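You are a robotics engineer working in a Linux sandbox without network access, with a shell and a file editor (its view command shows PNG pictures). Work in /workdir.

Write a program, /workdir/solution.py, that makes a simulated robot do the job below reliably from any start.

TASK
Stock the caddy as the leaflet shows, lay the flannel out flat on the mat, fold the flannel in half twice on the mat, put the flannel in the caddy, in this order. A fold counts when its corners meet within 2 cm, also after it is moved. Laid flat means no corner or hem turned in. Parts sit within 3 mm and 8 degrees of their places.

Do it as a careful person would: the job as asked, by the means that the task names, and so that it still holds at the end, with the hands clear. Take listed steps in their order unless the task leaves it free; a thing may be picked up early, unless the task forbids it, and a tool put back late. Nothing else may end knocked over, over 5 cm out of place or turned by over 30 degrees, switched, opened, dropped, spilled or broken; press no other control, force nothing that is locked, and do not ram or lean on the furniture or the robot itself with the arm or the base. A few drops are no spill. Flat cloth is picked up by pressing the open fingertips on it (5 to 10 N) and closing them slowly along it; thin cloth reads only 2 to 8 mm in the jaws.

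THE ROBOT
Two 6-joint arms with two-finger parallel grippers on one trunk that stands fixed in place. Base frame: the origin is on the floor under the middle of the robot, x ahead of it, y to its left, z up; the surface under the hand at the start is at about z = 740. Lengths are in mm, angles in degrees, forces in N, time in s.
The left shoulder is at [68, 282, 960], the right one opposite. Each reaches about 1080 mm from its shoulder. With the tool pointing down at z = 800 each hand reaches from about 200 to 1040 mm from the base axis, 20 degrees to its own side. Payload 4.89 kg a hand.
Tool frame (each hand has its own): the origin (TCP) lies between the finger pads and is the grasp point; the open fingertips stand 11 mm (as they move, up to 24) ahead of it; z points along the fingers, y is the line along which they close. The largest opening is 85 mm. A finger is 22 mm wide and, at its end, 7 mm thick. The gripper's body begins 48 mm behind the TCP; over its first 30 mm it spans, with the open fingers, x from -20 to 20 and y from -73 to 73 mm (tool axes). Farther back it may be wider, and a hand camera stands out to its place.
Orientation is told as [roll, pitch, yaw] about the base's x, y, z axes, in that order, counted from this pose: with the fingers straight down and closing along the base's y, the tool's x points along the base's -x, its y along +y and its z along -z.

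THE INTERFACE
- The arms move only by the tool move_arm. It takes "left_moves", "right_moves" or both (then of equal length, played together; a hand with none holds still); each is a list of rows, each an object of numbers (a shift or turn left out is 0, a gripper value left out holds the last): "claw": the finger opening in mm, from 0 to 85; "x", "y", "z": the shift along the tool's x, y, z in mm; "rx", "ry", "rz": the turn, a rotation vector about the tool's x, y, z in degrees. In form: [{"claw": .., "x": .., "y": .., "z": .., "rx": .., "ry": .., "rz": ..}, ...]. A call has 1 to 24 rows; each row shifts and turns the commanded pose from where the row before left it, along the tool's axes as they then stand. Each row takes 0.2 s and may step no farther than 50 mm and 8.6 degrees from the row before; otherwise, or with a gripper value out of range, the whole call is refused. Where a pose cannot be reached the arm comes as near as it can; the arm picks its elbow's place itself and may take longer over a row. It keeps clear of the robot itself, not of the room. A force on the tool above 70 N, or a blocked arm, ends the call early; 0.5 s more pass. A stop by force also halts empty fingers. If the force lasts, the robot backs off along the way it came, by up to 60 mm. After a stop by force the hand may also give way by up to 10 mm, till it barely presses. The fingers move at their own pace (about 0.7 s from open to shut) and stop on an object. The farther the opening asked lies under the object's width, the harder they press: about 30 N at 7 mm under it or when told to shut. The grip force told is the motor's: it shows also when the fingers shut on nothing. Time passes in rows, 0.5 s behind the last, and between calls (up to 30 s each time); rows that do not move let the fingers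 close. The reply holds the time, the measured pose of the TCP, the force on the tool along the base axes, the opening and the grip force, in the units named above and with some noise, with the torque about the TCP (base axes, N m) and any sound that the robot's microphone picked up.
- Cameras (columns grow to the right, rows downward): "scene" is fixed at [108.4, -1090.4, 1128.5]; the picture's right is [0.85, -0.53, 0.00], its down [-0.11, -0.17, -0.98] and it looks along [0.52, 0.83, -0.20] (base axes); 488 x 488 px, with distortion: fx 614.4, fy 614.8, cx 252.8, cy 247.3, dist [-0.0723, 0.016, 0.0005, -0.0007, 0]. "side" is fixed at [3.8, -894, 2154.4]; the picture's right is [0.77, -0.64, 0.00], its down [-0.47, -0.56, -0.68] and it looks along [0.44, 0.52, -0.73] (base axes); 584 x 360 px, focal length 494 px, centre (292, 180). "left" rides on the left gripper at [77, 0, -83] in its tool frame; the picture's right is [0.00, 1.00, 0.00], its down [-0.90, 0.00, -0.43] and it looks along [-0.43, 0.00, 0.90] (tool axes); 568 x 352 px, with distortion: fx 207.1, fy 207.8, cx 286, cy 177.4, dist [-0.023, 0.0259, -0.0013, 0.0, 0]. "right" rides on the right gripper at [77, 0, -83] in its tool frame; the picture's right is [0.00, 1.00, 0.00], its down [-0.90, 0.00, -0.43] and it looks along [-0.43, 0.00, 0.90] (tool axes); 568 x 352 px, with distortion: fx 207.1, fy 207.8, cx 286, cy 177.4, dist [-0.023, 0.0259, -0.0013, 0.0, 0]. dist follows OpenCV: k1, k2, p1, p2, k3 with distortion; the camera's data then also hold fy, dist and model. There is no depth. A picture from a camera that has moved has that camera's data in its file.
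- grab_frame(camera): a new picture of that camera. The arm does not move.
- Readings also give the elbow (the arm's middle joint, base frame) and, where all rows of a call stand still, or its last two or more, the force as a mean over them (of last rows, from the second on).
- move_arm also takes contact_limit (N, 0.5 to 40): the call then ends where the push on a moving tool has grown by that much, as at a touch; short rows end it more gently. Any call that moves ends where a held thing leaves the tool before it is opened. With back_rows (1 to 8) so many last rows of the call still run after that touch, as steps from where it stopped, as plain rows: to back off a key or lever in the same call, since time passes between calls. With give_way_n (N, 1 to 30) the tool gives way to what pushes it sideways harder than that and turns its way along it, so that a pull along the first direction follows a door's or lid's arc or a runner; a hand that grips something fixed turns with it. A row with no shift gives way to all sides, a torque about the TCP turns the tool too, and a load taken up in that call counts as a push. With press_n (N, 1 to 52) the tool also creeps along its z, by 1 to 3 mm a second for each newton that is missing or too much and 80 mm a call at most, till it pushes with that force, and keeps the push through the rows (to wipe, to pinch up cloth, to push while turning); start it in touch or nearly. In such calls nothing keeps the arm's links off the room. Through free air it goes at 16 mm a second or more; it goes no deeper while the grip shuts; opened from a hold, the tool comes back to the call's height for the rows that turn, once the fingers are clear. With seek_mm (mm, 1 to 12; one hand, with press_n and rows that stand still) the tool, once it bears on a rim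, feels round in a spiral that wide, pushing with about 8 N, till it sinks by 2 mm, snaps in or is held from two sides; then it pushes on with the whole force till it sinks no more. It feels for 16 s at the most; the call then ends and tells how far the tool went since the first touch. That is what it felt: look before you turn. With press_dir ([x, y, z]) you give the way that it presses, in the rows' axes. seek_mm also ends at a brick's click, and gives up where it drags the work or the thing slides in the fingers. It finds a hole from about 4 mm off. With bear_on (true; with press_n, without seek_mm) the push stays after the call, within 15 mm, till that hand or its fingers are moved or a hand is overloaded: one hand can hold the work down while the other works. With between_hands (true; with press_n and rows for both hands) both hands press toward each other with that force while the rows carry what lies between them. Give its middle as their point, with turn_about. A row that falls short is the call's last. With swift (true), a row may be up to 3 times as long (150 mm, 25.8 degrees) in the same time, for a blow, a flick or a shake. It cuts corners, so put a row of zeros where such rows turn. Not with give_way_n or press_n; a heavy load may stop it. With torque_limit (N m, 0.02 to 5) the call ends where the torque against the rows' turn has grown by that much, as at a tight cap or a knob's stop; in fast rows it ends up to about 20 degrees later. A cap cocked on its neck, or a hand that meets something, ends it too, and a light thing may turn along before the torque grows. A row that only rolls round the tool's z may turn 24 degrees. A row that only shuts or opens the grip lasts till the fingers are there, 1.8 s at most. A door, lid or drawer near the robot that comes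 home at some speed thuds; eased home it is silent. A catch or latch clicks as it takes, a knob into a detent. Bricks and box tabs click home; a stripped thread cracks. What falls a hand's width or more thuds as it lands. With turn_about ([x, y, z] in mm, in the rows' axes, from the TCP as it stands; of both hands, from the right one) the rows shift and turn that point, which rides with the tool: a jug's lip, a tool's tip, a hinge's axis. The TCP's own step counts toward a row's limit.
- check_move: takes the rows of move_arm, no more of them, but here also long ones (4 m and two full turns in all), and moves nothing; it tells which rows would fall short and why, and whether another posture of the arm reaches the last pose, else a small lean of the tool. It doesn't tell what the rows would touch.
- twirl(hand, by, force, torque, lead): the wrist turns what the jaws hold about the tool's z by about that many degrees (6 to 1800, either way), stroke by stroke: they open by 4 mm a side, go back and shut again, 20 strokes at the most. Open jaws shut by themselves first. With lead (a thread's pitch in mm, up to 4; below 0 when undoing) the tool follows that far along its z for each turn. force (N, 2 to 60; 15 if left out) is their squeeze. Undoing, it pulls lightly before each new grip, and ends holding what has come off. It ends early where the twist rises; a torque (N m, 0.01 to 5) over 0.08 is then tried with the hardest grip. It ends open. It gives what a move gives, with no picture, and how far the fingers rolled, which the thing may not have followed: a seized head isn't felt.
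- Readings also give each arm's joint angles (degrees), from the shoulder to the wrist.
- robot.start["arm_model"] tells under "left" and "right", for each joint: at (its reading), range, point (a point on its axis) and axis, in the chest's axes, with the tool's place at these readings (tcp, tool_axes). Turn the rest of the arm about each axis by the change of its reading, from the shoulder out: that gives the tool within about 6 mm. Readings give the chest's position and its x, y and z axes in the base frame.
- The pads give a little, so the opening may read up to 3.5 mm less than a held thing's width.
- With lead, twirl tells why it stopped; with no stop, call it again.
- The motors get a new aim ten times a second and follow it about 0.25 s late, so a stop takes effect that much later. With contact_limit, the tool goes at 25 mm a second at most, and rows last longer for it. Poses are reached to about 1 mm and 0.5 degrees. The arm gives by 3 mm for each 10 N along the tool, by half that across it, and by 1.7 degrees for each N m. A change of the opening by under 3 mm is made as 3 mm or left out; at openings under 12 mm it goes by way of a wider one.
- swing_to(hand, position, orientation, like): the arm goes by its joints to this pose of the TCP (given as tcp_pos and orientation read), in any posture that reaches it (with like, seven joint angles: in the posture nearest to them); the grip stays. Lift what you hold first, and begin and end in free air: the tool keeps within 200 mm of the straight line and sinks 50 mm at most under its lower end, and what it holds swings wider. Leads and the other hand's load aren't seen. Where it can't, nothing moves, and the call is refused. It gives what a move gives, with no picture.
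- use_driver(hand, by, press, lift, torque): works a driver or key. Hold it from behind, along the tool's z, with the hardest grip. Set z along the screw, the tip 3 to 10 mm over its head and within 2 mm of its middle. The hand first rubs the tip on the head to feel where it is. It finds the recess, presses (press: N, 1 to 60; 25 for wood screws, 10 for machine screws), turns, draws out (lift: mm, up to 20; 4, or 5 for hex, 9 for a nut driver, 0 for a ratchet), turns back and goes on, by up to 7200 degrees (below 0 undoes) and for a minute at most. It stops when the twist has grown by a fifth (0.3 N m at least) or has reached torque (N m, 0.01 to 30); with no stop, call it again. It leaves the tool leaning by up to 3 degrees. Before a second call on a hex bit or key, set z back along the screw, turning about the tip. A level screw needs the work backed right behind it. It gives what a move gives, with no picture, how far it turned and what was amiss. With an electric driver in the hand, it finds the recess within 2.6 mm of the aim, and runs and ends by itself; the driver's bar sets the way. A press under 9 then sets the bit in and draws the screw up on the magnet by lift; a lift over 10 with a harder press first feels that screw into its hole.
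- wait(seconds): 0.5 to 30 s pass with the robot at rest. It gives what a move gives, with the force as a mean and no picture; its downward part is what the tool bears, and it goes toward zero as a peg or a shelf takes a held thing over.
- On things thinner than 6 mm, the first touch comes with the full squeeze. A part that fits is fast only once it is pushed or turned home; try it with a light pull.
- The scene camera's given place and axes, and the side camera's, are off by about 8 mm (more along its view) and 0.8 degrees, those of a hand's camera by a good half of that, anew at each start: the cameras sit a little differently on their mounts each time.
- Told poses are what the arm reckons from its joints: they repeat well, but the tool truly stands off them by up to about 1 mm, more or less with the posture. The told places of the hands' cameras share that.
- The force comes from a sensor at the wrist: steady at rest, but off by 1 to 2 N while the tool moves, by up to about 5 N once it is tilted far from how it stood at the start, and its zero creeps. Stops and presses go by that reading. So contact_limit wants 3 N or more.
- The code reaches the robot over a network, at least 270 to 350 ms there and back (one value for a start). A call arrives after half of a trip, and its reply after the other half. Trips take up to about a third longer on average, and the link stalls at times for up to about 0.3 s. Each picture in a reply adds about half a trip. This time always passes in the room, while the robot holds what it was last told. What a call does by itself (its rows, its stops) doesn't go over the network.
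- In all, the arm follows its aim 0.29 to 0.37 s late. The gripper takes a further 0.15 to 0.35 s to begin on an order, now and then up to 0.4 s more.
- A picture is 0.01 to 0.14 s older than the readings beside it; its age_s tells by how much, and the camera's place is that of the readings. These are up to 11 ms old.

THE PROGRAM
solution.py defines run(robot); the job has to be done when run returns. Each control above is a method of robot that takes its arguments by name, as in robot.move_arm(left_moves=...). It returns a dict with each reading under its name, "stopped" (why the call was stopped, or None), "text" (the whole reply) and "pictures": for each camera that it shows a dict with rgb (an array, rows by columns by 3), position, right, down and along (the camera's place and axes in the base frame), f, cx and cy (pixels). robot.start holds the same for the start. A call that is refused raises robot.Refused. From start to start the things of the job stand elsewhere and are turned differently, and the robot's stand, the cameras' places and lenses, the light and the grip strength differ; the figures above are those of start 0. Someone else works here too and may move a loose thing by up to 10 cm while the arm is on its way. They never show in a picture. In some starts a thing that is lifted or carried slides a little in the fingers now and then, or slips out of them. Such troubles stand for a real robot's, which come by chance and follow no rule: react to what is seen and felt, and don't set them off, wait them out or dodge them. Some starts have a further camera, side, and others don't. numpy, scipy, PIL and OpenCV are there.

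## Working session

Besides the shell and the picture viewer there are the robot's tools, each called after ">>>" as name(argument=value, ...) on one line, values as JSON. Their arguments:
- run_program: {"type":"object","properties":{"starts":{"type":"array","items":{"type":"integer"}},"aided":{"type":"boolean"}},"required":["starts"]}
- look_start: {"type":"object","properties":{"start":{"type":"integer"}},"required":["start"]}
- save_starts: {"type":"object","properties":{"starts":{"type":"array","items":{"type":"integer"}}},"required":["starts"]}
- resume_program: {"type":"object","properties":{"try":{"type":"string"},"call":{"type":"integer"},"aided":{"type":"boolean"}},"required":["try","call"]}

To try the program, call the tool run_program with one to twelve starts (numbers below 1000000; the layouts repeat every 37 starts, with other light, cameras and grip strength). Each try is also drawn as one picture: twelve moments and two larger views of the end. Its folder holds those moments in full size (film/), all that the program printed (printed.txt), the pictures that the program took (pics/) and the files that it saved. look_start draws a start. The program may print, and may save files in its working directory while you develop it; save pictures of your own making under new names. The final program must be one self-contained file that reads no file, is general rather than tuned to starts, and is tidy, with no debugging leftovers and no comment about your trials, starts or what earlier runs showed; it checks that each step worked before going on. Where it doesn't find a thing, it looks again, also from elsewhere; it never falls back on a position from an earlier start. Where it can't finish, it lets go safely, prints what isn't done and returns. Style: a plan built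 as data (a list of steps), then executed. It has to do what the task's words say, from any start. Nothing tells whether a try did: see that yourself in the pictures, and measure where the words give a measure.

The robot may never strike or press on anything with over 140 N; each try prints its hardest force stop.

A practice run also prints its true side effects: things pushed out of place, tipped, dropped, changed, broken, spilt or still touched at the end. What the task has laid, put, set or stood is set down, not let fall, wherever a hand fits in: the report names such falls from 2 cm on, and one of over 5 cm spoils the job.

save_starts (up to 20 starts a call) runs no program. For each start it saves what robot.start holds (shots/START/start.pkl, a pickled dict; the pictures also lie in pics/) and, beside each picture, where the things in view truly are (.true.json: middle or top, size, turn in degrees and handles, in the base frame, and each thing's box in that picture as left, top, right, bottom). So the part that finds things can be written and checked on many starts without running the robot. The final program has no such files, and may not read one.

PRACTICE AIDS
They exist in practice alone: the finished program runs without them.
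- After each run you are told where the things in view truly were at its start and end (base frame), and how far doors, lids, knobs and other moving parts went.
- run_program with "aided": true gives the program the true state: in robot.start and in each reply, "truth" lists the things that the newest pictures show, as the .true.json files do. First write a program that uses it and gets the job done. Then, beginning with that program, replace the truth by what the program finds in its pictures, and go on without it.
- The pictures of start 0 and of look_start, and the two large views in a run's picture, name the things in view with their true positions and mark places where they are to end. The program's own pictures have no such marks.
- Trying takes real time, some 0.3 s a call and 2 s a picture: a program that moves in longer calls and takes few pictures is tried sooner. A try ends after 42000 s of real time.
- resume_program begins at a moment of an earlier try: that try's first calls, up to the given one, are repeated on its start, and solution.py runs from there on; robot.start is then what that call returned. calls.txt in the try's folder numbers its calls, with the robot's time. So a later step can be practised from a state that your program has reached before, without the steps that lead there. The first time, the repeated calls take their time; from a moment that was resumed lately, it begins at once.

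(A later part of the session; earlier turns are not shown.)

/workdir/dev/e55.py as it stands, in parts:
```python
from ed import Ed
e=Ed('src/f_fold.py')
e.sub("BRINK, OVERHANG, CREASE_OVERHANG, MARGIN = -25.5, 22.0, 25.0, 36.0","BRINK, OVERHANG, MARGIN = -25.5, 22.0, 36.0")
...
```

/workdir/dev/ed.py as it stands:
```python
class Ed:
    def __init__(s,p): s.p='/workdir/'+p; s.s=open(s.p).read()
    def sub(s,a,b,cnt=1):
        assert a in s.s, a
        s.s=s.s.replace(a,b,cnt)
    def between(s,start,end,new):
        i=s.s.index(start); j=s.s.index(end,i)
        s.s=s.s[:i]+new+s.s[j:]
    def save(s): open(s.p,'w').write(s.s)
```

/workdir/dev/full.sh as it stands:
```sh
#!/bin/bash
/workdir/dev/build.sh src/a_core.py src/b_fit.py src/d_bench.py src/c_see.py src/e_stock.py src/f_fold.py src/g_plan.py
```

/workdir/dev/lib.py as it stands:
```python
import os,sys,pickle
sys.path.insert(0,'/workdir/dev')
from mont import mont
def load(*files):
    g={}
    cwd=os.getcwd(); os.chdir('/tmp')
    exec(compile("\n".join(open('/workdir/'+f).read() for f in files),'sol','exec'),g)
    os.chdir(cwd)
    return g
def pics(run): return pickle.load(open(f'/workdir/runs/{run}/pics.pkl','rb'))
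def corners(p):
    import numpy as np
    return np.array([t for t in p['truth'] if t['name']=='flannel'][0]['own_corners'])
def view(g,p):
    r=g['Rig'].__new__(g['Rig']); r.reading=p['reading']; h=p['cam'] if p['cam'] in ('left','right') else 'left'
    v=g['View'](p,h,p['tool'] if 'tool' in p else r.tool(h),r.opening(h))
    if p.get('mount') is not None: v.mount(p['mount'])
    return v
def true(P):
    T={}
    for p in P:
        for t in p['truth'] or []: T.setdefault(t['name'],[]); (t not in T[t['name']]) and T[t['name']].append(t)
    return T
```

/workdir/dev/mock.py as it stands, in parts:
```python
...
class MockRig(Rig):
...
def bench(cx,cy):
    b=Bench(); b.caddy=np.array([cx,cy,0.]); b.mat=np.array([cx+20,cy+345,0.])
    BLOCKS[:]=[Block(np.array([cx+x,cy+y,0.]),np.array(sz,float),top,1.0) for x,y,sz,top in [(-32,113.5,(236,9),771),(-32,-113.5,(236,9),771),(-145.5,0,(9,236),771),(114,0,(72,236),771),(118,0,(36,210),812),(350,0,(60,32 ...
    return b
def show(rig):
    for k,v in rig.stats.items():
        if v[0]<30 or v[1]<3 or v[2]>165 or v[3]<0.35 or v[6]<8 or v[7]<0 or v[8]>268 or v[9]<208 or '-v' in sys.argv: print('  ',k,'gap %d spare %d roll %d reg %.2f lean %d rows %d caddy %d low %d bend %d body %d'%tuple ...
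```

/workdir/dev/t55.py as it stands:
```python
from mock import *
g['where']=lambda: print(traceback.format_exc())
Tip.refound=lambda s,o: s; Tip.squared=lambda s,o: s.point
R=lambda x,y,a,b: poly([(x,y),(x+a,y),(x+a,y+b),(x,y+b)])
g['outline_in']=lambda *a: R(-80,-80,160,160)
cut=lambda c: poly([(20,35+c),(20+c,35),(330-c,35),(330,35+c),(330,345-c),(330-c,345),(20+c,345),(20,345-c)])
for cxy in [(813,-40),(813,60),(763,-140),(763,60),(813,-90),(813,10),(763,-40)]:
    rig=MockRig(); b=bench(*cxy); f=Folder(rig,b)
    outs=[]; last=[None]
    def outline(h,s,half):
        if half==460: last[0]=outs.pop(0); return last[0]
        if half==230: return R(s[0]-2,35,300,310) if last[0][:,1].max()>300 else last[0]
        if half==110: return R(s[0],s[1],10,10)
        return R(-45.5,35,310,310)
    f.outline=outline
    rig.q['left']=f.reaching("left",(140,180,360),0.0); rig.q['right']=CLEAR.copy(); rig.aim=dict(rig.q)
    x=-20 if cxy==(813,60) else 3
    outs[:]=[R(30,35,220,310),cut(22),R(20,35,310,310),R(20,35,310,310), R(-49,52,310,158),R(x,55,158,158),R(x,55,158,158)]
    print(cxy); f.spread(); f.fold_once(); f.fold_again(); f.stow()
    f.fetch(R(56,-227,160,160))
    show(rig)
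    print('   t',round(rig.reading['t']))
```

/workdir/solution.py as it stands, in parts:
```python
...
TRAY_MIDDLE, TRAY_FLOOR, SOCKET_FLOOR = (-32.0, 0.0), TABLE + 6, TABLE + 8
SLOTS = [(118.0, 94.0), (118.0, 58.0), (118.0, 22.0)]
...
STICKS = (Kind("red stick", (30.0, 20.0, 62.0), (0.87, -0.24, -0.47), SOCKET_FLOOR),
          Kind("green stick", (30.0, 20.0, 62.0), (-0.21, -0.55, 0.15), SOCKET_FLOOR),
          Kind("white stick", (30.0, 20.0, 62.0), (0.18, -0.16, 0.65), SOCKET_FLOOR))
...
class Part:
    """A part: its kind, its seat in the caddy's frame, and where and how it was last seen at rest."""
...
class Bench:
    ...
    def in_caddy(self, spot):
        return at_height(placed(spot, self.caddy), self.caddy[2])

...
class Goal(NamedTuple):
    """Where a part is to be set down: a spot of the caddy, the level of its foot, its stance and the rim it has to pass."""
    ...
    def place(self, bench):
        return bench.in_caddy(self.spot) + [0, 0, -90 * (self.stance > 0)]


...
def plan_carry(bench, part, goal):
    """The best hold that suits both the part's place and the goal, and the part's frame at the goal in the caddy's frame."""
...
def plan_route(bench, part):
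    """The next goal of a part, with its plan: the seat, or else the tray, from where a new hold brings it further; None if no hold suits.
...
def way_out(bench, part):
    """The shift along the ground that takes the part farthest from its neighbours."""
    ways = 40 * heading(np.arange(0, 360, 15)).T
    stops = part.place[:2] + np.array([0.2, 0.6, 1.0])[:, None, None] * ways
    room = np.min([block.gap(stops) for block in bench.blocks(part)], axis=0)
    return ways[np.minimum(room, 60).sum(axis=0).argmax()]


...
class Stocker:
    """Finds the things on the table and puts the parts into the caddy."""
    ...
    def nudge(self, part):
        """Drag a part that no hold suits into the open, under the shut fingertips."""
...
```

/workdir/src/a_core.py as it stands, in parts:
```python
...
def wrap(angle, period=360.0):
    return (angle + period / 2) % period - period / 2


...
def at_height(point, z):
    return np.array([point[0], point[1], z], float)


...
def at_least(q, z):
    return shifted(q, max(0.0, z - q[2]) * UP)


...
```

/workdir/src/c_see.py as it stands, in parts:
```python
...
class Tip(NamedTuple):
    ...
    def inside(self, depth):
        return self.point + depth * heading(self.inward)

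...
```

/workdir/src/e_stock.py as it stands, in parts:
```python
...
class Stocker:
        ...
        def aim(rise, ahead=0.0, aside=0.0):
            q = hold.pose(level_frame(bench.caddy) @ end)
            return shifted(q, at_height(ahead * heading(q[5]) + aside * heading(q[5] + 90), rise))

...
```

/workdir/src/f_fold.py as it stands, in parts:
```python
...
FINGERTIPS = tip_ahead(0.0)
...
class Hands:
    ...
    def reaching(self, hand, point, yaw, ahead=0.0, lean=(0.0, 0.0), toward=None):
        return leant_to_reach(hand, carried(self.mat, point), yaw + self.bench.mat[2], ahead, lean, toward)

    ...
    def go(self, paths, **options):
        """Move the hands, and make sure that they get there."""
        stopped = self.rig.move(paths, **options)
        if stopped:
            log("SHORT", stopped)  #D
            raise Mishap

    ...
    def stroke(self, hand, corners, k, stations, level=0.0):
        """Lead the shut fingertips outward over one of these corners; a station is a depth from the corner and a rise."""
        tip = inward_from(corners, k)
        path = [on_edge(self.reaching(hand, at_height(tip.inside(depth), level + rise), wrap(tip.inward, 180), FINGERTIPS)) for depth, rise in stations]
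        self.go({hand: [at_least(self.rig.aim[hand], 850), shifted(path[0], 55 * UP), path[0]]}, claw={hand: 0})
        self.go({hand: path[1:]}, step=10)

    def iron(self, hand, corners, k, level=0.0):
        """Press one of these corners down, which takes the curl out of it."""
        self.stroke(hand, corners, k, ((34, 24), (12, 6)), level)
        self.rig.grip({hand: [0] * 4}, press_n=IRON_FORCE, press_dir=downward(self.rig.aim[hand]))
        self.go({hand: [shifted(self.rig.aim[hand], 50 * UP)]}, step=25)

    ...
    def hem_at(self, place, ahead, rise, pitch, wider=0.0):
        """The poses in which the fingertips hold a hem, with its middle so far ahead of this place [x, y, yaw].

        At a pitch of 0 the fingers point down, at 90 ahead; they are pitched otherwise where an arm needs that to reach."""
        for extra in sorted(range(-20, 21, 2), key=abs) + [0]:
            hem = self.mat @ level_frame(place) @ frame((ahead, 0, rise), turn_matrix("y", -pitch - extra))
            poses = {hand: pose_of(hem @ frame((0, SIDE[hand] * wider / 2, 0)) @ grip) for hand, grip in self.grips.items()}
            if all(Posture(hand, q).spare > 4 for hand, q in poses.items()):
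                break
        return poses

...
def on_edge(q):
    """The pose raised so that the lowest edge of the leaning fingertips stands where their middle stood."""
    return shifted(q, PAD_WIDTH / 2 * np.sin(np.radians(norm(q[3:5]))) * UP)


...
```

```bash
cd /workdir/dev; cat > e57.py <<'E'
from ed import Ed
e=Ed('src/f_fold.py')
e.sub("sorted(range(-20, 21, 2), key=abs)","sorted(range(-36, 37, 2), key=abs)")
e.between("        path = [on_edge(self.reaching(hand, at_height(tip.inside(depth), level + rise)","    def iron(",'''        path = [on_edge(self.reaching(hand, at_height(tip.inside(depth), level + rise), wrap(tip.inward, 180), FINGERTIPS))
                for depth, rise in ((stations[0][0], 80), *stations)]
        self.go({hand: [at_least(self.rig.aim[hand], 850), *path[:2]]}, claw={hand: 0})
        self.go({hand: path[2:]}, step=10)

''')
e.save()
E
python e57.py; python t55.py; python t55.py -v | sed -n '/(813, 60)/,/t 3/p' | cut -c1-170
```

```text
(813, -40)
   take_stack<stow gap 448 spare 83 roll 38 reg 0.99 lean 15 rows 23 caddy 44 low -6 bend 144 body 464
   t 314
(813, 60)
   stroke<iron<iron_corners<spread gap 450 spare 1 roll 68 reg 1.00 lean 1 rows 64 caddy 34 low 5 bend 137 body 464
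   take_stack<stow gap 452 spare 93 roll 47 reg 0.98 lean 14 rows 23 caddy 44 low -6 bend 147 body 464
   t 317
(763, -140)
   stroke<iron<iron_corners<spread gap 336 spare 2 roll 66 reg 1.00 lean 4 rows 64 caddy 35 low 5 bend 142 body 452
   take_stack<stow gap 411 spare 103 roll 30 reg 0.99 lean 15 rows 23 caddy 44 low -6 bend 147 body 464
   t 313
(763, 60)
   take_by_faces<fold_again gap 75 spare 16 roll 62 reg 0.69 lean 57 rows 28 caddy 37 low 1 bend 228 body 207
   take_stack<stow gap 452 spare 136 roll 47 reg 0.98 lean 15 rows 23 caddy 44 low -6 bend 150 body 464
   t 317
(813, -90)
   take_stack<stow gap 439 spare 74 roll 34 reg 0.99 lean 15 rows 23 caddy 44 low -6 bend 143 body 464
   t 314
(813, 10)
   stroke<iron<iron_corners<spread gap 445 spare 2 roll 64 reg 1.00 lean 3 rows 64 caddy 34 low 5 bend 138 body 464
   take_stack<stow gap 451 spare 89 roll 42 reg 0.98 lean 15 rows 23 caddy 44 low -6 bend 145 body 464
   t 316
(763, -40)
   take_stack<stow gap 448 spare 125 roll 38 reg 0.99 lean 15 rows 23 caddy 44 low -6 bend 149 body 464
   t 313
(813, 60)
   park<put_down<spread gap 417 spare 93 roll 19 reg 1.00 lean 0 rows 16 caddy 158 low 187 bend 115 body 459
   overview<spread gap 146 spare 93 roll 122 reg 0.94 lean 46 rows 44 caddy 89 low 85 bend 168 body 405
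   press_on<draw_near<fling<spread gap 164 spare 11 roll 67 reg 1.00 lean 10 rows 18 caddy 46 low 5 bend 136 body 527
   slide<draw_near<fling<spread gap 173 spare 21 roll 69 reg 1.00 lean 4 rows 12 caddy 42 low 5 bend 141 body 471
   near_ends<take_by_faces<fling<spread gap 173 spare 47 roll 69 reg 1.00 lean 11 rows 11 caddy 52 low 53 bend 149 body 334
   press_on<overhang<take_by_faces<fling<spread gap 131 spare 10 roll 66 reg 1.00 lean 10 rows 18 caddy 47 low 4 bend 147 body 351
   slide<overhang<take_by_faces<fling<spread gap 145 spare 23 roll 67 reg 1.00 lean 4 rows 7 caddy 47 low 4 bend 140 body 482
   near_ends<overhang<take_by_faces<fling<spread gap 145 spare 25 roll 67 reg 1.00 lean 12 rows 12 caddy 62 low 53 bend 150 body 311
   take_by_faces<fling<spread gap 145 spare 85 roll 123 reg 0.94 lean 60 rows 32 caddy 39 low 1 bend 240 body 273
   fling<spread gap 145 spare 18 roll 118 reg 0.94 lean 58 rows 25 caddy 17 low 11 bend 222 body 300
   stretch<fling<spread gap 149 spare 83 roll 114 reg 0.95 lean 54 rows 15 caddy 242 low 312 bend 159 body 465
   release_hem<fling<spread gap 146 spare 132 roll 122 reg 0.94 lean 54 rows 10 caddy 24 low 6 bend 214 body 330
   park<brush_corners<spread gap 417 spare 93 roll 13 reg 1.00 lean 0 rows 9 caddy 158 low 187 bend 115 body 459
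   stroke<brush_corners<spread gap 449 spare 6 roll 70 reg 1.00 lean 5 rows 104 caddy 22 low 4 bend 138 body 464
   park<iron_corners<spread gap 417 spare 93 roll 13 reg 1.00 lean 0 rows 9 caddy 158 low 187 bend 115 body 459
   stroke<iron<iron_corners<spread gap 450 spare 1 roll 68 reg 1.00 lean 1 rows 64 caddy 34 low 5 bend 137 body 464
   iron<iron_corners<spread gap 450 spare 5 roll 68 reg 1.00 lean 1 rows 24 caddy 34 low 5 bend 137 body 464
   press_on<draw_near<fold_once gap 160 spare 15 roll 67 reg 1.00 lean 7 rows 17 caddy 47 low 5 bend 137 body 517
   slide<draw_near<fold_once gap 169 spare 20 roll 69 reg 1.00 lean 1 rows 10 caddy 43 low 5 bend 141 body 471
   near_ends<take_by_faces<fold_once gap 169 spare 37 roll 69 reg 1.00 lean 11 rows 11 caddy 52 low 54 bend 149 body 334
   press_on<overhang<take_by_faces<fold_once gap 131 spare 10 roll 66 reg 1.00 lean 10 rows 18 caddy 47 low 4 bend 147 body 351
   slide<overhang<take_by_faces<fold_once gap 145 spare 23 roll 67 reg 1.00 lean 4 rows 7 caddy 47 low 4 bend 140 body 482
   near_ends<overhang<take_by_faces<fold_once gap 145 spare 25 roll 67 reg 1.00 lean 12 rows 12 caddy 62 low 53 bend 150 body 311
   take_by_faces<fold_once gap 114 spare 103 roll 76 reg 0.95 lean 58 rows 30 caddy 36 low 1 bend 242 body 287
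   fold_once gap 35 spare 23 roll 76 reg 0.91 lean 56 rows 78 caddy 51 low 58 bend 227 body 311
   lower_hem<fold_once gap 49 spare 37 roll 56 reg 0.91 lean 44 rows 14 caddy 74 low 61 bend 161 body 623
   lay_on<fold_once gap 69 spare 129 roll 51 reg 0.88 lean 43 rows 6 caddy 25 low 12 bend 178 body 638
   release_hem<lay_on<fold_once gap 70 spare 143 roll 50 reg 0.88 lean 43 rows 8 caddy 15 low 9 bend 180 body 625
   overview<fold_once gap 72 spare 93 roll 46 reg 0.96 lean 37 rows 10 caddy 64 low 121 bend 154 body 503
   near_ends<take_by_faces<fold_again gap 348 spare 93 roll 8 reg 1.00 lean 12 rows 9 caddy 138 low 114 bend 150 body 319
   take_by_faces<fold_again gap 75 spare 73 roll 65 reg 0.72 lean 57 rows 28 caddy 37 low 1 bend 222 body 264
   fold_again gap 75 spare 94 roll 63 reg 0.76 lean 54 rows 11 caddy 53 low 57 bend 200 body 292
   lower_hem<fold_again gap 75 spare 5 roll 74 reg 0.79 lean 37 rows 8 caddy 55 low 61 bend 144 body 400
   lay_on<fold_again gap 75 spare 6 roll 74 reg 0.79 lean 37 rows 5 caddy 19 low 18 bend 111 body 626
   release_hem<lay_on<fold_again gap 75 spare 6 roll 73 reg 0.84 lean 34 rows 8 caddy 19 low 16 bend 119 body 617
   overview<fold_again gap 75 spare 6 roll 72 reg 0.85 lean 34 rows 15 caddy 94 low 123 bend 115 body 503
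   stroke<iron<fold_again gap 306 spare 93 roll 45 reg 1.00 lean 0 rows 13 caddy 55 low 12 bend 127 body 503
   iron<fold_again gap 306 spare 189 roll 43 reg 1.00 lean 0 rows 6 caddy 55 low 12 bend 127 body 503
   overview<stow gap 310 spare 93 roll 43 reg 1.00 lean 0 rows 8 caddy 72 low 101 bend 118 body 503
   park<stow gap 417 spare 93 roll 13 reg 1.00 lean 0 rows 9 caddy 158 low 187 bend 115 body 459
   take_stack<stow gap 452 spare 93 roll 47 reg 0.98 lean 14 rows 23 caddy 44 low -6 bend 147 body 464
   stow gap 374 spare 89 roll 54 reg 0.94 lean 24 rows 45 caddy 11 low 9 bend 154 body 464
   check_tray<stow gap 298 spare 14 roll 63 reg 0.99 lean 14 rows 21 caddy 33 low 103 bend 122 body 464
   stroke<iron<stow gap 332 spare 14 roll 64 reg 1.00 lean 3 rows 12 caddy 18 low 15 bend 109 body 467
   iron<stow gap 385 spare 27 roll 63 reg 1.00 lean 0 rows 6 caddy 18 low 15 bend 109 body 467
   park<fetch gap 332 spare 14 roll 23 reg 1.00 lean 4 rows 14 caddy 107 low 177 bend 110 body 464
   fetch gap 428 spare 84 roll 77 reg 1.00 lean 0 rows 11 caddy 84 low 154 bend 110 body 464
   pinch_up<fetch gap 428 spare 93 roll 77 reg 1.00 lean 0 rows 13 caddy 32 low 2 bend 117 body 464
   park<put_down<fetch gap 428 spare 110 roll 77 reg 1.00 lean 0 rows 3 caddy 40 low 6 bend 117 body 464
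   put_down<fetch gap 428 spare 14 roll 143 reg 1.00 lean 2 rows 24 caddy 43 low 24 bend 130 body 464
   t 317
```

```bash
cd /workdir; dev/full.sh; ls runs/053_start2; grep -n "LIMIT" solution.py; cat > dev/t75.py <<'E'
from mock import *
import time
b=bench(763,-140); b.parts=[Part(STICKS[0],SLOTS[0]),Part(STICKS[1],SLOTS[1]),Part(STICKS[2],SLOTS[2])]
b.parts[0].place=b.in_caddy(SLOTS[0]); b.parts[0].level=748; b.parts[0].seated=True
p=b.parts[1]; p.place=np.array([820.,-330,30]); b.parts[2].place=np.array([900.,-330,30])
for st in (2,1):
    t=time.time(); print(st, plan_carry(b,p,Goal((20.,0.),TRAY_FLOOR,st,TRAY_FLOOR)) is not None, time.time()-t)
p.stance=2; p.level=746
for spot,yaw in (((56,0),90),((20,0),90),((56,72),90),((-120,-75),90),((0,88),0)):
    p.place=at_height(b.in_caddy(spot),yaw); w=way_out(b,p); r=plan_route(b,p); p.place[:2]+=w; r2=plan_route(b,p)
    print(spot,w,r and r[0],r2 and r2[0])
rig=MockRig(); s=Stocker(rig,b); s.nudge(p); show(rig)
E
cd dev; python t75.py
```

```text
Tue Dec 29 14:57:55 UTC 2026
calls.txt
film
film.png
log.txt
pics
pics.pkl
printed.txt
solution.py
32:LIMIT = 1100  #D
1765:                if self.rig.reading["t"] > LIMIT and ways[0] not in (self.brush_corners, self.iron_corners): raise Failed("LIMIT")  #D
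2 True 0.14752984046936035
1 True 0.12833452224731445
(56, 0) [-40.   0.] None Goal(spot=(118.0, 58.0), level=748.0, stance=0, rim=767.7)
(20, 0) [-20.   34.6] Goal(spot=(118.0, 58.0), level=748.0, stance=0, rim=767.7) Goal(spot=(118.0, 58.0), level=748.0, stance=0, rim=767.7)
(56, 72) [-34.6 -20. ] None Goal(spot=(118.0, 58.0), level=748.0, stance=0, rim=767.7)
(-120, -75) [34.6 20. ] None Goal(spot=(118.0, 58.0), level=748.0, stance=0, rim=767.7)
(0, 88) [ -0. -40.] None Goal(spot=(118.0, 58.0), level=748.0, stance=0, rim=767.7)
```

>>> run_program(starts=[8,9,12,15,16,17,18,21,22,23,25,26], aided=true)

```text
start 8: the program ran to its end; ended at 837 s after 396 calls; force stops 0; side effects: none; picture: runs/055_start8/film.png
truly, at the start (base frame, mm): red compound stick middle [827.0, -92.0, 771.0], turned -80.0 degrees; green compound stick middle [737.0, -181.0, 771.0], turned -111.0 degrees; white compound stick middle [885.0, -123.0, 771.0], turned 94.0 degrees; felt drum middle [794.0, -160.0, 754.0], turned 139.0 degrees; felt drum middle [881.0, -254.0, 754.0], turned 50.0 degrees; polish pot middle [786.0, -233.0, 764.0], turned -90.0 degrees; flannel middle [879.0, 391.0, 764.0], its own corners [[884.0, 495.0, 754.0], [864.0, 398.0, 743.0], [881.0, 261.0, 743.0], [936.0, 411.0, 743.0]], 18% lying open; mat top [833.0, 405.0, 742.0], turned -90.0 degrees; caddy top [781.0, 60.0, 746.0], turned -90.0 degrees; polishing caddy middle [813.0, 60.0, 764.0], turned -90.0 degrees
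truly, at the end (base frame, mm): red compound stick middle [931.0, 155.0, 779.0], turned -90.0 degrees; green compound stick middle [930.0, 118.0, 779.0], turned -90.0 degrees; white compound stick middle [931.0, 83.0, 779.0], turned 90.0 degrees; felt drum middle [931.0, 47.0, 782.0], turned 59.0 degrees; felt drum middle [931.0, 13.0, 782.0], turned 120.0 degrees; polish pot middle [931.0, -29.0, 772.0], turned -89.0 degrees; flannel middle [774.0, 71.0, 751.0], its own corners [[846.0, -2.0, 749.0], [845.0, -6.0, 750.0], [842.0, -11.0, 763.0], [836.0, -11.0, 750.0]], 25% lying open; mat top [833.0, 405.0, 742.0], turned -90.0 degrees; caddy top [781.0, 60.0, 746.0], turned -90.0 degrees

start 9: the program ran to its end; ended at 983 s after 495 calls; force stops 0; side effects: none; picture: runs/055_start9/film.png
truly, at the start (base frame, mm): red compound stick middle [921.0, -438.0, 771.0], turned -146.0 degrees; green compound stick middle [688.0, -306.0, 771.0], turned 128.0 degrees; white compound stick middle [955.0, -204.0, 771.0], turned 38.0 degrees; felt drum middle [917.0, -354.0, 754.0], turned 142.0 degrees; felt drum middle [679.0, -389.0, 754.0], turned 121.0 degrees; polish pot middle [836.0, -314.0, 764.0], turned 171.0 degrees; flannel middle [820.0, 276.0, 765.0], its own corners [[840.0, 364.0, 758.0], [801.0, 284.0, 743.0], [810.0, 167.0, 743.0], [872.0, 275.0, 750.0]], 16% lying open; mat top [783.0, 205.0, 742.0], turned -90.0 degrees; caddy top [731.0, -140.0, 746.0], turned -90.0 degrees
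truly, at the end (base frame, mm): red compound stick middle [878.0, -42.0, 779.0], turned -90.0 degrees; green compound stick middle [878.0, -78.0, 779.0], turned -90.0 degrees; white compound stick middle [878.0, -114.0, 779.0], turned 91.0 degrees; felt drum middle [880.0, -184.0, 782.0], turned 62.0 degrees; felt drum middle [879.0, -150.0, 782.0], turned 52.0 degrees; polish pot middle [880.0, -226.0, 772.0], turned -86.0 degrees; flannel middle [726.0, -134.0, 752.0], its own corners [[794.0, -205.0, 749.0], [800.0, -216.0, 750.0], [804.0, -215.0, 749.0], [793.0, -211.0, 748.0]], 25% lying open; mat top [783.0, 205.0, 742.0], turned -90.0 degrees; caddy top [729.0, -138.0, 746.0], turned -89.0 degrees; polishing caddy middle [761.0, -137.0, 764.0], turned -89.0 degrees

start 12: the program ran to its end; ended at 1172 s after 572 calls; force stops 0; side effects: none; picture: runs/055_start12/film.png
truly, at the start (base frame, mm): red compound stick middle [750.0, -339.0, 771.0], turned -173.0 degrees; green compound stick middle [823.0, -335.0, 771.0], turned -22.0 degrees; white compound stick middle [658.0, -412.0, 771.0], turned -118.0 degrees; felt drum middle [869.0, -480.0, 754.0], turned -14.0 degrees; felt drum middle [870.0, -360.0, 754.0], turned 77.0 degrees; polish pot middle [882.0, -293.0, 764.0], turned -179.0 degrees; flannel middle [796.0, 182.0, 764.0], its own corners [[861.0, 253.0, 757.0], [786.0, 201.0, 743.0], [726.0, 94.0, 743.0], [829.0, 144.0, 743.0]], 17% lying open; mat top [783.0, 205.0, 742.0], turned -90.0 degrees; caddy top [731.0, -140.0, 746.0], turned -90.0 degrees; polishing caddy middle [763.0, -140.0, 764.0], turned -90.0 degrees
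truly, at the end (base frame, mm): red compound stick middle [883.0, -47.0, 779.0], turned -90.0 degrees; green compound stick middle [883.0, -82.0, 779.0], turned -90.0 degrees; white compound stick middle [883.0, -119.0, 779.0], turned -90.0 degrees; felt drum middle [883.0, -155.0, 782.0], turned 56.0 degrees; felt drum middle [882.0, -188.0, 782.0], turned 146.0 degrees; polish pot middle [882.0, -230.0, 772.0], turned -90.0 degrees; flannel middle [728.0, -136.0, 752.0], its own corners [[797.0, -210.0, 747.0], [803.0, -216.0, 749.0], [809.0, -215.0, 748.0], [797.0, -211.0, 748.0]], 25% lying open; mat top [783.0, 205.0, 742.0], turned -90.0 degrees; caddy top [733.0, -140.0, 746.0], turned -90.0 degrees; polishing caddy middle [765.0, -140.0, 764.0], turned -90.0 degrees

start 15: the program ran to its end; ended at 1309 s after 599 calls; force stops 0; side effects: none; picture: runs/055_start15/film.png
truly, at the start (base frame, mm): red compound stick middle [814.0, -165.0, 771.0], turned 153.0 degrees; green compound stick middle [1021.0, -131.0, 771.0], turned -4.0 degrees; white compound stick middle [1009.0, -59.0, 771.0], turned 36.0 degrees; felt drum middle [827.0, -92.0, 754.0], turned -61.0 degrees; felt drum middle [858.0, -247.0, 754.0], turned 47.0 degrees; polish pot middle [734.0, -122.0, 764.0], turned 22.0 degrees; flannel middle [831.0, 416.0, 765.0], its own corners [[840.0, 521.0, 755.0], [807.0, 426.0, 743.0], [813.0, 313.0, 743.0], [891.0, 420.0, 746.0]], 17% lying open; mat top [833.0, 405.0, 742.0], turned -90.0 degrees; caddy top [781.0, 60.0, 746.0], turned -90.0 degrees; polishing caddy middle [813.0, 60.0, 764.0], turned -90.0 degrees
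truly, at the end (base frame, mm): red compound stick middle [931.0, 153.0, 779.0], turned 90.0 degrees; green compound stick middle [931.0, 118.0, 779.0], turned 90.0 degrees; white compound stick middle [931.0, 82.0, 779.0], turned -90.0 degrees; felt drum middle [931.0, 12.0, 782.0], turned -40.0 degrees; felt drum middle [931.0, 46.0, 782.0], turned 116.0 degrees; polish pot middle [931.0, -31.0, 772.0], turned -89.0 degrees; flannel middle [757.0, 337.0, 746.0], its own corners [[598.0, 265.0, 743.0], [603.0, 266.0, 731.0], [912.0, 262.0, 745.0], [911.0, 258.0, 750.0]], 48% lying open; mat top [833.0, 405.0, 742.0], turned -90.0 degrees; caddy top [781.0, 60.0, 746.0], turned -90.0 degrees
Stopped: LIMIT. Not done: lay the flannel out flat; fold the flannel in half; fold the flannel in half again; see where the caddy stands; put the flannel in the caddy.

start 16: the program ran to its end; ended at 817 s after 405 calls; force stops 0; side effects: none; picture: runs/055_start16/film.png
truly, at the start (base frame, mm): red compound stick middle [771.0, -350.0, 771.0], turned 145.0 degrees; green compound stick middle [664.0, -408.0, 771.0], turned -119.0 degrees; white compound stick middle [775.0, -291.0, 771.0], turned -69.0 degrees; felt drum middle [864.0, -317.0, 754.0], turned -104.0 degrees; felt drum middle [621.0, -342.0, 754.0], turned 156.0 degrees; polish pot middle [842.0, -419.0, 764.0], turned 47.0 degrees; flannel middle [761.0, 234.0, 762.0], its own corners [[793.0, 331.0, 754.0], [748.0, 249.0, 743.0], [729.0, 124.0, 743.0], [816.0, 233.0, 749.0]], 17% lying open; mat top [783.0, 205.0, 742.0], turned -90.0 degrees; caddy top [731.0, -140.0, 746.0], turned -90.0 degrees; polishing caddy middle [763.0, -140.0, 764.0], turned -90.0 degrees
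truly, at the end (base frame, mm): red compound stick middle [880.0, -44.0, 779.0], turned 90.0 degrees; green compound stick middle [881.0, -80.0, 779.0], turned 90.0 degrees; white compound stick middle [880.0, -116.0, 779.0], turned 90.0 degrees; felt drum middle [881.0, -185.0, 782.0], turned -175.0 degrees; felt drum middle [880.0, -151.0, 782.0], turned -134.0 degrees; polish pot middle [881.0, -228.0, 772.0], turned -92.0 degrees; flannel middle [722.0, -141.0, 751.0], its own corners [[793.0, -215.0, 747.0], [783.0, -200.0, 747.0], [802.0, -215.0, 751.0], [799.0, -213.0, 747.0]], 25% lying open; mat top [783.0, 205.0, 742.0], turned -90.0 degrees; caddy top [730.0, -139.0, 746.0], turned -90.0 degrees; polishing caddy middle [762.0, -138.0, 764.0], turned -90.0 degrees

start 17: the program ran to its end; ended at 1270 s after 564 calls; force stops 0; side effects: none; picture: runs/055_start17/film.png
truly, at the start (base frame, mm): red compound stick middle [915.0, -233.0, 771.0], turned -47.0 degrees; green compound stick middle [941.0, -120.0, 771.0], turned -7.0 degrees; white compound stick middle [964.0, -201.0, 771.0], turned 176.0 degrees; felt drum middle [956.0, -315.0, 754.0], turned 154.0 degrees; felt drum middle [738.0, -180.0, 754.0], turned 40.0 degrees; polish pot middle [765.0, -258.0, 764.0], turned -149.0 degrees; flannel middle [792.0, 319.0, 765.0], its own corners [[824.0, 407.0, 750.0], [771.0, 324.0, 743.0], [766.0, 214.0, 743.0], [836.0, 295.0, 743.0]], 17% lying open; mat top [783.0, 355.0, 742.0], turned -90.0 degrees; caddy top [731.0, 10.0, 746.0], turned -90.0 degrees; polishing caddy middle [763.0, 10.0, 764.0], turned -90.0 degrees
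truly, at the end (base frame, mm): red compound stick middle [879.0, 107.0, 779.0], turned -90.0 degrees; green compound stick middle [879.0, 71.0, 779.0], turned 90.0 degrees; white compound stick middle [879.0, 35.0, 779.0], turned -90.0 degrees; felt drum middle [880.0, -35.0, 782.0], turned -136.0 degrees; felt drum middle [879.0, -1.0, 782.0], turned 109.0 degrees; polish pot middle [880.0, -77.0, 772.0], turned -89.0 degrees; flannel middle [706.0, 34.0, 759.0], its own corners [[793.0, -58.0, 752.0], [689.0, 166.0, 756.0], [792.0, -52.0, 776.0], [796.0, -53.0, 751.0]], 23% lying open; mat top [783.0, 355.0, 742.0], turned -90.0 degrees; caddy top [730.0, 12.0, 746.0], turned -90.0 degrees
Stopped: LIMIT. Not done: lay the flannel out flat; fold the flannel in half; fold the flannel in half again; see where the caddy stands; put the flannel in the caddy.

start 18: the program ran to its end; ended at 977 s after 474 calls; force stops 0; side effects: none; picture: runs/055_start18/film.png
truly, at the start (base frame, mm): red compound stick middle [763.0, -241.0, 771.0], turned -103.0 degrees; green compound stick middle [708.0, -303.0, 771.0], turned 13.0 degrees; white compound stick middle [628.0, -296.0, 771.0], turned -71.0 degrees; felt drum middle [993.0, -384.0, 754.0], turned 86.0 degrees; felt drum middle [848.0, -303.0, 754.0], turned -101.0 degrees; polish pot middle [972.0, -188.0, 764.0], turned 96.0 degrees; flannel middle [813.0, 308.0, 763.0], its own corners [[884.0, 381.0, 751.0], [803.0, 327.0, 743.0], [726.0, 231.0, 743.0], [853.0, 276.0, 743.0]], 18% lying open; mat top [783.0, 255.0, 742.0], turned -90.0 degrees; caddy top [731.0, -90.0, 746.0], turned -90.0 degrees; polishing caddy middle [763.0, -90.0, 764.0], turned -90.0 degrees
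truly, at the end (base frame, mm): red compound stick middle [880.0, 5.0, 779.0], turned -90.0 degrees; green compound stick middle [881.0, -31.0, 779.0], turned 90.0 degrees; white compound stick middle [881.0, -67.0, 779.0], turned 90.0 degrees; felt drum middle [880.0, -136.0, 782.0], turned 156.0 degrees; felt drum middle [880.0, -103.0, 782.0], turned -32.0 degrees; polish pot middle [880.0, -178.0, 772.0], turned -169.0 degrees; flannel middle [722.0, -84.0, 752.0], its own corners [[801.0, -164.0, 752.0], [795.0, -163.0, 761.0], [794.0, -154.0, 747.0], [794.0, -157.0, 752.0]], 26% lying open; mat top [783.0, 255.0, 742.0], turned -90.0 degrees; caddy top [730.0, -89.0, 746.0], turned -90.0 degrees; polishing caddy middle [762.0, -89.0, 764.0], turned -90.0 degrees

start 21: the program ran to its end; ended at 1315 s after 610 calls; force stops 0; side effects: none; picture: runs/055_start21/film.png
truly, at the start (base frame, mm): red compound stick middle [962.0, -2.0, 771.0], turned 67.0 degrees; green compound stick middle [669.0, -168.0, 771.0], turned -47.0 degrees; white compound stick middle [762.0, -141.0, 771.0], turned 59.0 degrees; felt drum middle [877.0, -151.0, 754.0], turned 56.0 degrees; felt drum middle [906.0, -209.0, 754.0], turned -163.0 degrees; polish pot middle [755.0, -254.0, 764.0], turned 5.0 degrees; flannel middle [807.0, 477.0, 766.0], its own corners [[808.0, 581.0, 750.0], [786.0, 488.0, 743.0], [783.0, 344.0, 743.0], [862.0, 485.0, 743.0]], 18% lying open; mat top [783.0, 405.0, 742.0], turned -90.0 degrees; caddy top [731.0, 60.0, 746.0], turned -90.0 degrees; polishing caddy middle [763.0, 60.0, 764.0], turned -90.0 degrees
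truly, at the end (base frame, mm): red compound stick middle [880.0, 156.0, 779.0], turned 90.0 degrees; green compound stick middle [881.0, 119.0, 779.0], turned -90.0 degrees; white compound stick middle [881.0, 84.0, 779.0], turned 91.0 degrees; felt drum middle [881.0, 48.0, 782.0], turned 126.0 degrees; felt drum middle [881.0, 14.0, 782.0], turned -92.0 degrees; polish pot middle [882.0, -29.0, 772.0], turned -92.0 degrees; flannel middle [718.0, 90.0, 764.0], its own corners [[808.0, 8.0, 749.0], [690.0, 199.0, 779.0], [805.0, -7.0, 757.0], [810.0, 0.0, 751.0]], 24% lying open; mat top [783.0, 405.0, 742.0], turned -90.0 degrees; caddy top [731.0, 60.0, 746.0], turned -90.0 degrees
Stopped: LIMIT. Not done: lay the flannel out flat; fold the flannel in half; fold the flannel in half again; see where the caddy stands; put the flannel in the caddy.

start 22: the program ran to its end; ended at 1468 s after 669 calls; force stops 0; side effects: none; picture: runs/055_start22/film.png
truly, at the start (base frame, mm): red compound stick middle [874.0, -180.0, 771.0], turned -31.0 degrees; green compound stick middle [812.0, -205.0, 771.0], turned 54.0 degrees; white compound stick middle [932.0, -219.0, 771.0], turned 63.0 degrees; felt drum middle [717.0, -195.0, 754.0], turned 131.0 degrees; felt drum middle [781.0, -280.0, 754.0], turned 156.0 degrees; polish pot middle [929.0, -160.0, 764.0], turned -155.0 degrees; flannel middle [753.0, 362.0, 762.0], its own corners [[818.0, 441.0, 753.0], [743.0, 384.0, 743.0], [687.0, 276.0, 743.0], [784.0, 315.0, 743.0]], 18% lying open; mat top [783.0, 355.0, 742.0], turned -90.0 degrees; caddy top [731.0, 10.0, 746.0], turned -90.0 degrees
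truly, at the end (base frame, mm): red compound stick middle [883.0, 103.0, 779.0], turned -90.0 degrees; green compound stick middle [883.0, 67.0, 779.0], turned 90.0 degrees; white compound stick middle [883.0, 31.0, 779.0], turned 90.0 degrees; felt drum middle [882.0, -6.0, 782.0], turned -160.0 degrees; felt drum middle [882.0, -39.0, 782.0], turned -135.0 degrees; polish pot middle [882.0, -81.0, 772.0], turned -89.0 degrees; flannel middle [714.0, 29.0, 761.0], its own corners [[794.0, -58.0, 747.0], [792.0, -63.0, 747.0], [803.0, -66.0, 763.0], [716.0, 153.0, 781.0]], 25% lying open; mat top [783.0, 355.0, 742.0], turned -90.0 degrees; caddy top [732.0, 9.0, 746.0], turned -90.0 degrees
Stopped: LIMIT. Not done: lay the flannel out flat; fold the flannel in half; fold the flannel in half again; see where the caddy stands; put the flannel in the caddy.

start 23: the program ran to its end; ended at 926 s after 448 calls; force stops 0; side effects: none; picture: runs/055_start23/film.png
truly, at the start (base frame, mm): red compound stick middle [660.0, -199.0, 771.0], turned -167.0 degrees; green compound stick middle [777.0, -196.0, 771.0], turned -86.0 degrees; white compound stick middle [809.0, -369.0, 771.0], turned -2.0 degrees; felt drum middle [675.0, -281.0, 754.0], turned 17.0 degrees; felt drum middle [677.0, -339.0, 754.0], turned -158.0 degrees; polish pot middle [880.0, -218.0, 764.0], turned -49.0 degrees; flannel middle [768.0, 319.0, 765.0], its own corners [[822.0, 412.0, 754.0], [756.0, 339.0, 743.0], [705.0, 218.0, 743.0], [819.0, 301.0, 750.0]], 18% lying open; mat top [783.0, 305.0, 742.0], turned -90.0 degrees; caddy top [731.0, -40.0, 746.0], turned -90.0 degrees; polishing caddy middle [763.0, -40.0, 764.0], turned -90.0 degrees
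truly, at the end (base frame, mm): red compound stick middle [881.0, 53.0, 779.0], turned -90.0 degrees; green compound stick middle [880.0, 17.0, 779.0], turned -90.0 degrees; white compound stick middle [880.0, -19.0, 779.0], turned -90.0 degrees; felt drum middle [880.0, -55.0, 782.0], turned 87.0 degrees; felt drum middle [880.0, -89.0, 782.0], turned -88.0 degrees; polish pot middle [881.0, -131.0, 772.0], turned -91.0 degrees; flannel middle [730.0, -38.0, 752.0], its own corners [[803.0, -112.0, 747.0], [789.0, -103.0, 755.0], [802.0, -115.0, 761.0], [799.0, -114.0, 748.0]], 25% lying open; mat top [783.0, 305.0, 742.0], turned -90.0 degrees; caddy top [730.0, -41.0, 746.0], turned -90.0 degrees

start 25: the program ran to its end; ended at 1220 s after 562 calls; force stops 0; side effects: none; picture: runs/055_start25/film.png
truly, at the start (base frame, mm): red compound stick middle [668.0, -259.0, 771.0], turned -123.0 degrees; green compound stick middle [859.0, -324.0, 771.0], turned -167.0 degrees; white compound stick middle [740.0, -301.0, 771.0], turned -25.0 degrees; felt drum middle [926.0, -251.0, 754.0], turned -18.0 degrees; felt drum middle [732.0, -361.0, 754.0], turned -75.0 degrees; polish pot middle [832.0, -381.0, 764.0], turned -79.0 degrees; flannel middle [837.0, 276.0, 767.0], its own corners [[888.0, 368.0, 754.0], [822.0, 297.0, 743.0], [773.0, 191.0, 745.0], [878.0, 258.0, 743.0]], 17% lying open; mat top [833.0, 255.0, 742.0], turned -90.0 degrees; caddy top [781.0, -90.0, 746.0], turned -90.0 degrees; polishing caddy middle [813.0, -90.0, 764.0], turned -90.0 degrees
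truly, at the end (base frame, mm): red compound stick middle [932.0, 7.0, 779.0], turned -90.0 degrees; green compound stick middle [931.0, -30.0, 779.0], turned -91.0 degrees; white compound stick middle [931.0, -66.0, 779.0], turned 89.0 degrees; felt drum middle [931.0, -136.0, 782.0], turned 49.0 degrees; felt drum middle [931.0, -102.0, 782.0], turned -5.0 degrees; polish pot middle [931.0, -178.0, 772.0], turned -90.0 degrees; flannel middle [815.0, 234.0, 748.0], its own corners [[891.0, 96.0, 743.0], [852.0, 394.0, 764.0], [654.0, 365.0, 747.0], [735.0, 61.0, 746.0]], 66% lying open; mat top [833.0, 255.0, 742.0], turned -90.0 degrees; caddy top [781.0, -88.0, 746.0], turned -90.0 degrees
Stopped: LIMIT. Not done: lay the flannel out flat; fold the flannel in half; fold the flannel in half again; see where the caddy stands; put the flannel in the caddy.

start 26: the program ran to its end; ended at 1258 s after 566 calls; force stops 0; side effects: none; picture: runs/055_start26/film.png
truly, at the start (base frame, mm): red compound stick middle [949.0, -327.0, 771.0], turned -11.0 degrees; green compound stick middle [807.0, -466.0, 771.0], turned 24.0 degrees; white compound stick middle [812.0, -320.0, 771.0], turned -97.0 degrees; felt drum middle [890.0, -415.0, 754.0], turned -14.0 degrees; felt drum middle [643.0, -352.0, 754.0], turned 87.0 degrees; polish pot middle [716.0, -340.0, 764.0], turned 90.0 degrees; flannel middle [815.0, 243.0, 764.0], its own corners [[813.0, 347.0, 764.0], [798.0, 255.0, 743.0], [799.0, 112.0, 743.0], [862.0, 267.0, 747.0]], 18% lying open; mat top [783.0, 205.0, 742.0], turned -90.0 degrees; caddy top [731.0, -140.0, 746.0], turned -90.0 degrees; polishing caddy middle [763.0, -140.0, 764.0], turned -90.0 degrees
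truly, at the end (base frame, mm): red compound stick middle [882.0, -46.0, 779.0], turned -91.0 degrees; green compound stick middle [881.0, -82.0, 779.0], turned 90.0 degrees; white compound stick middle [881.0, -118.0, 779.0], turned -91.0 degrees; felt drum middle [881.0, -188.0, 782.0], turned 56.0 degrees; felt drum middle [881.0, -154.0, 782.0], turned 157.0 degrees; polish pot middle [880.0, -230.0, 772.0], turned -90.0 degrees; flannel middle [768.0, 206.0, 749.0], its own corners [[838.0, 52.0, 743.0], [656.0, 48.0, 750.0], [627.0, 357.0, 749.0], [818.0, 348.0, 752.0]], 63% lying open; mat top [783.0, 205.0, 742.0], turned -90.0 degrees; caddy top [731.0, -140.0, 746.0], turned -90.0 degrees; polishing caddy middle [763.0, -140.0, 764.0], turned -90.0 degrees
Stopped: LIMIT. Not done: lay the flannel out flat; fold the flannel in half; fold the flannel in half again; see where the caddy stands; put the flannel in the caddy.
```

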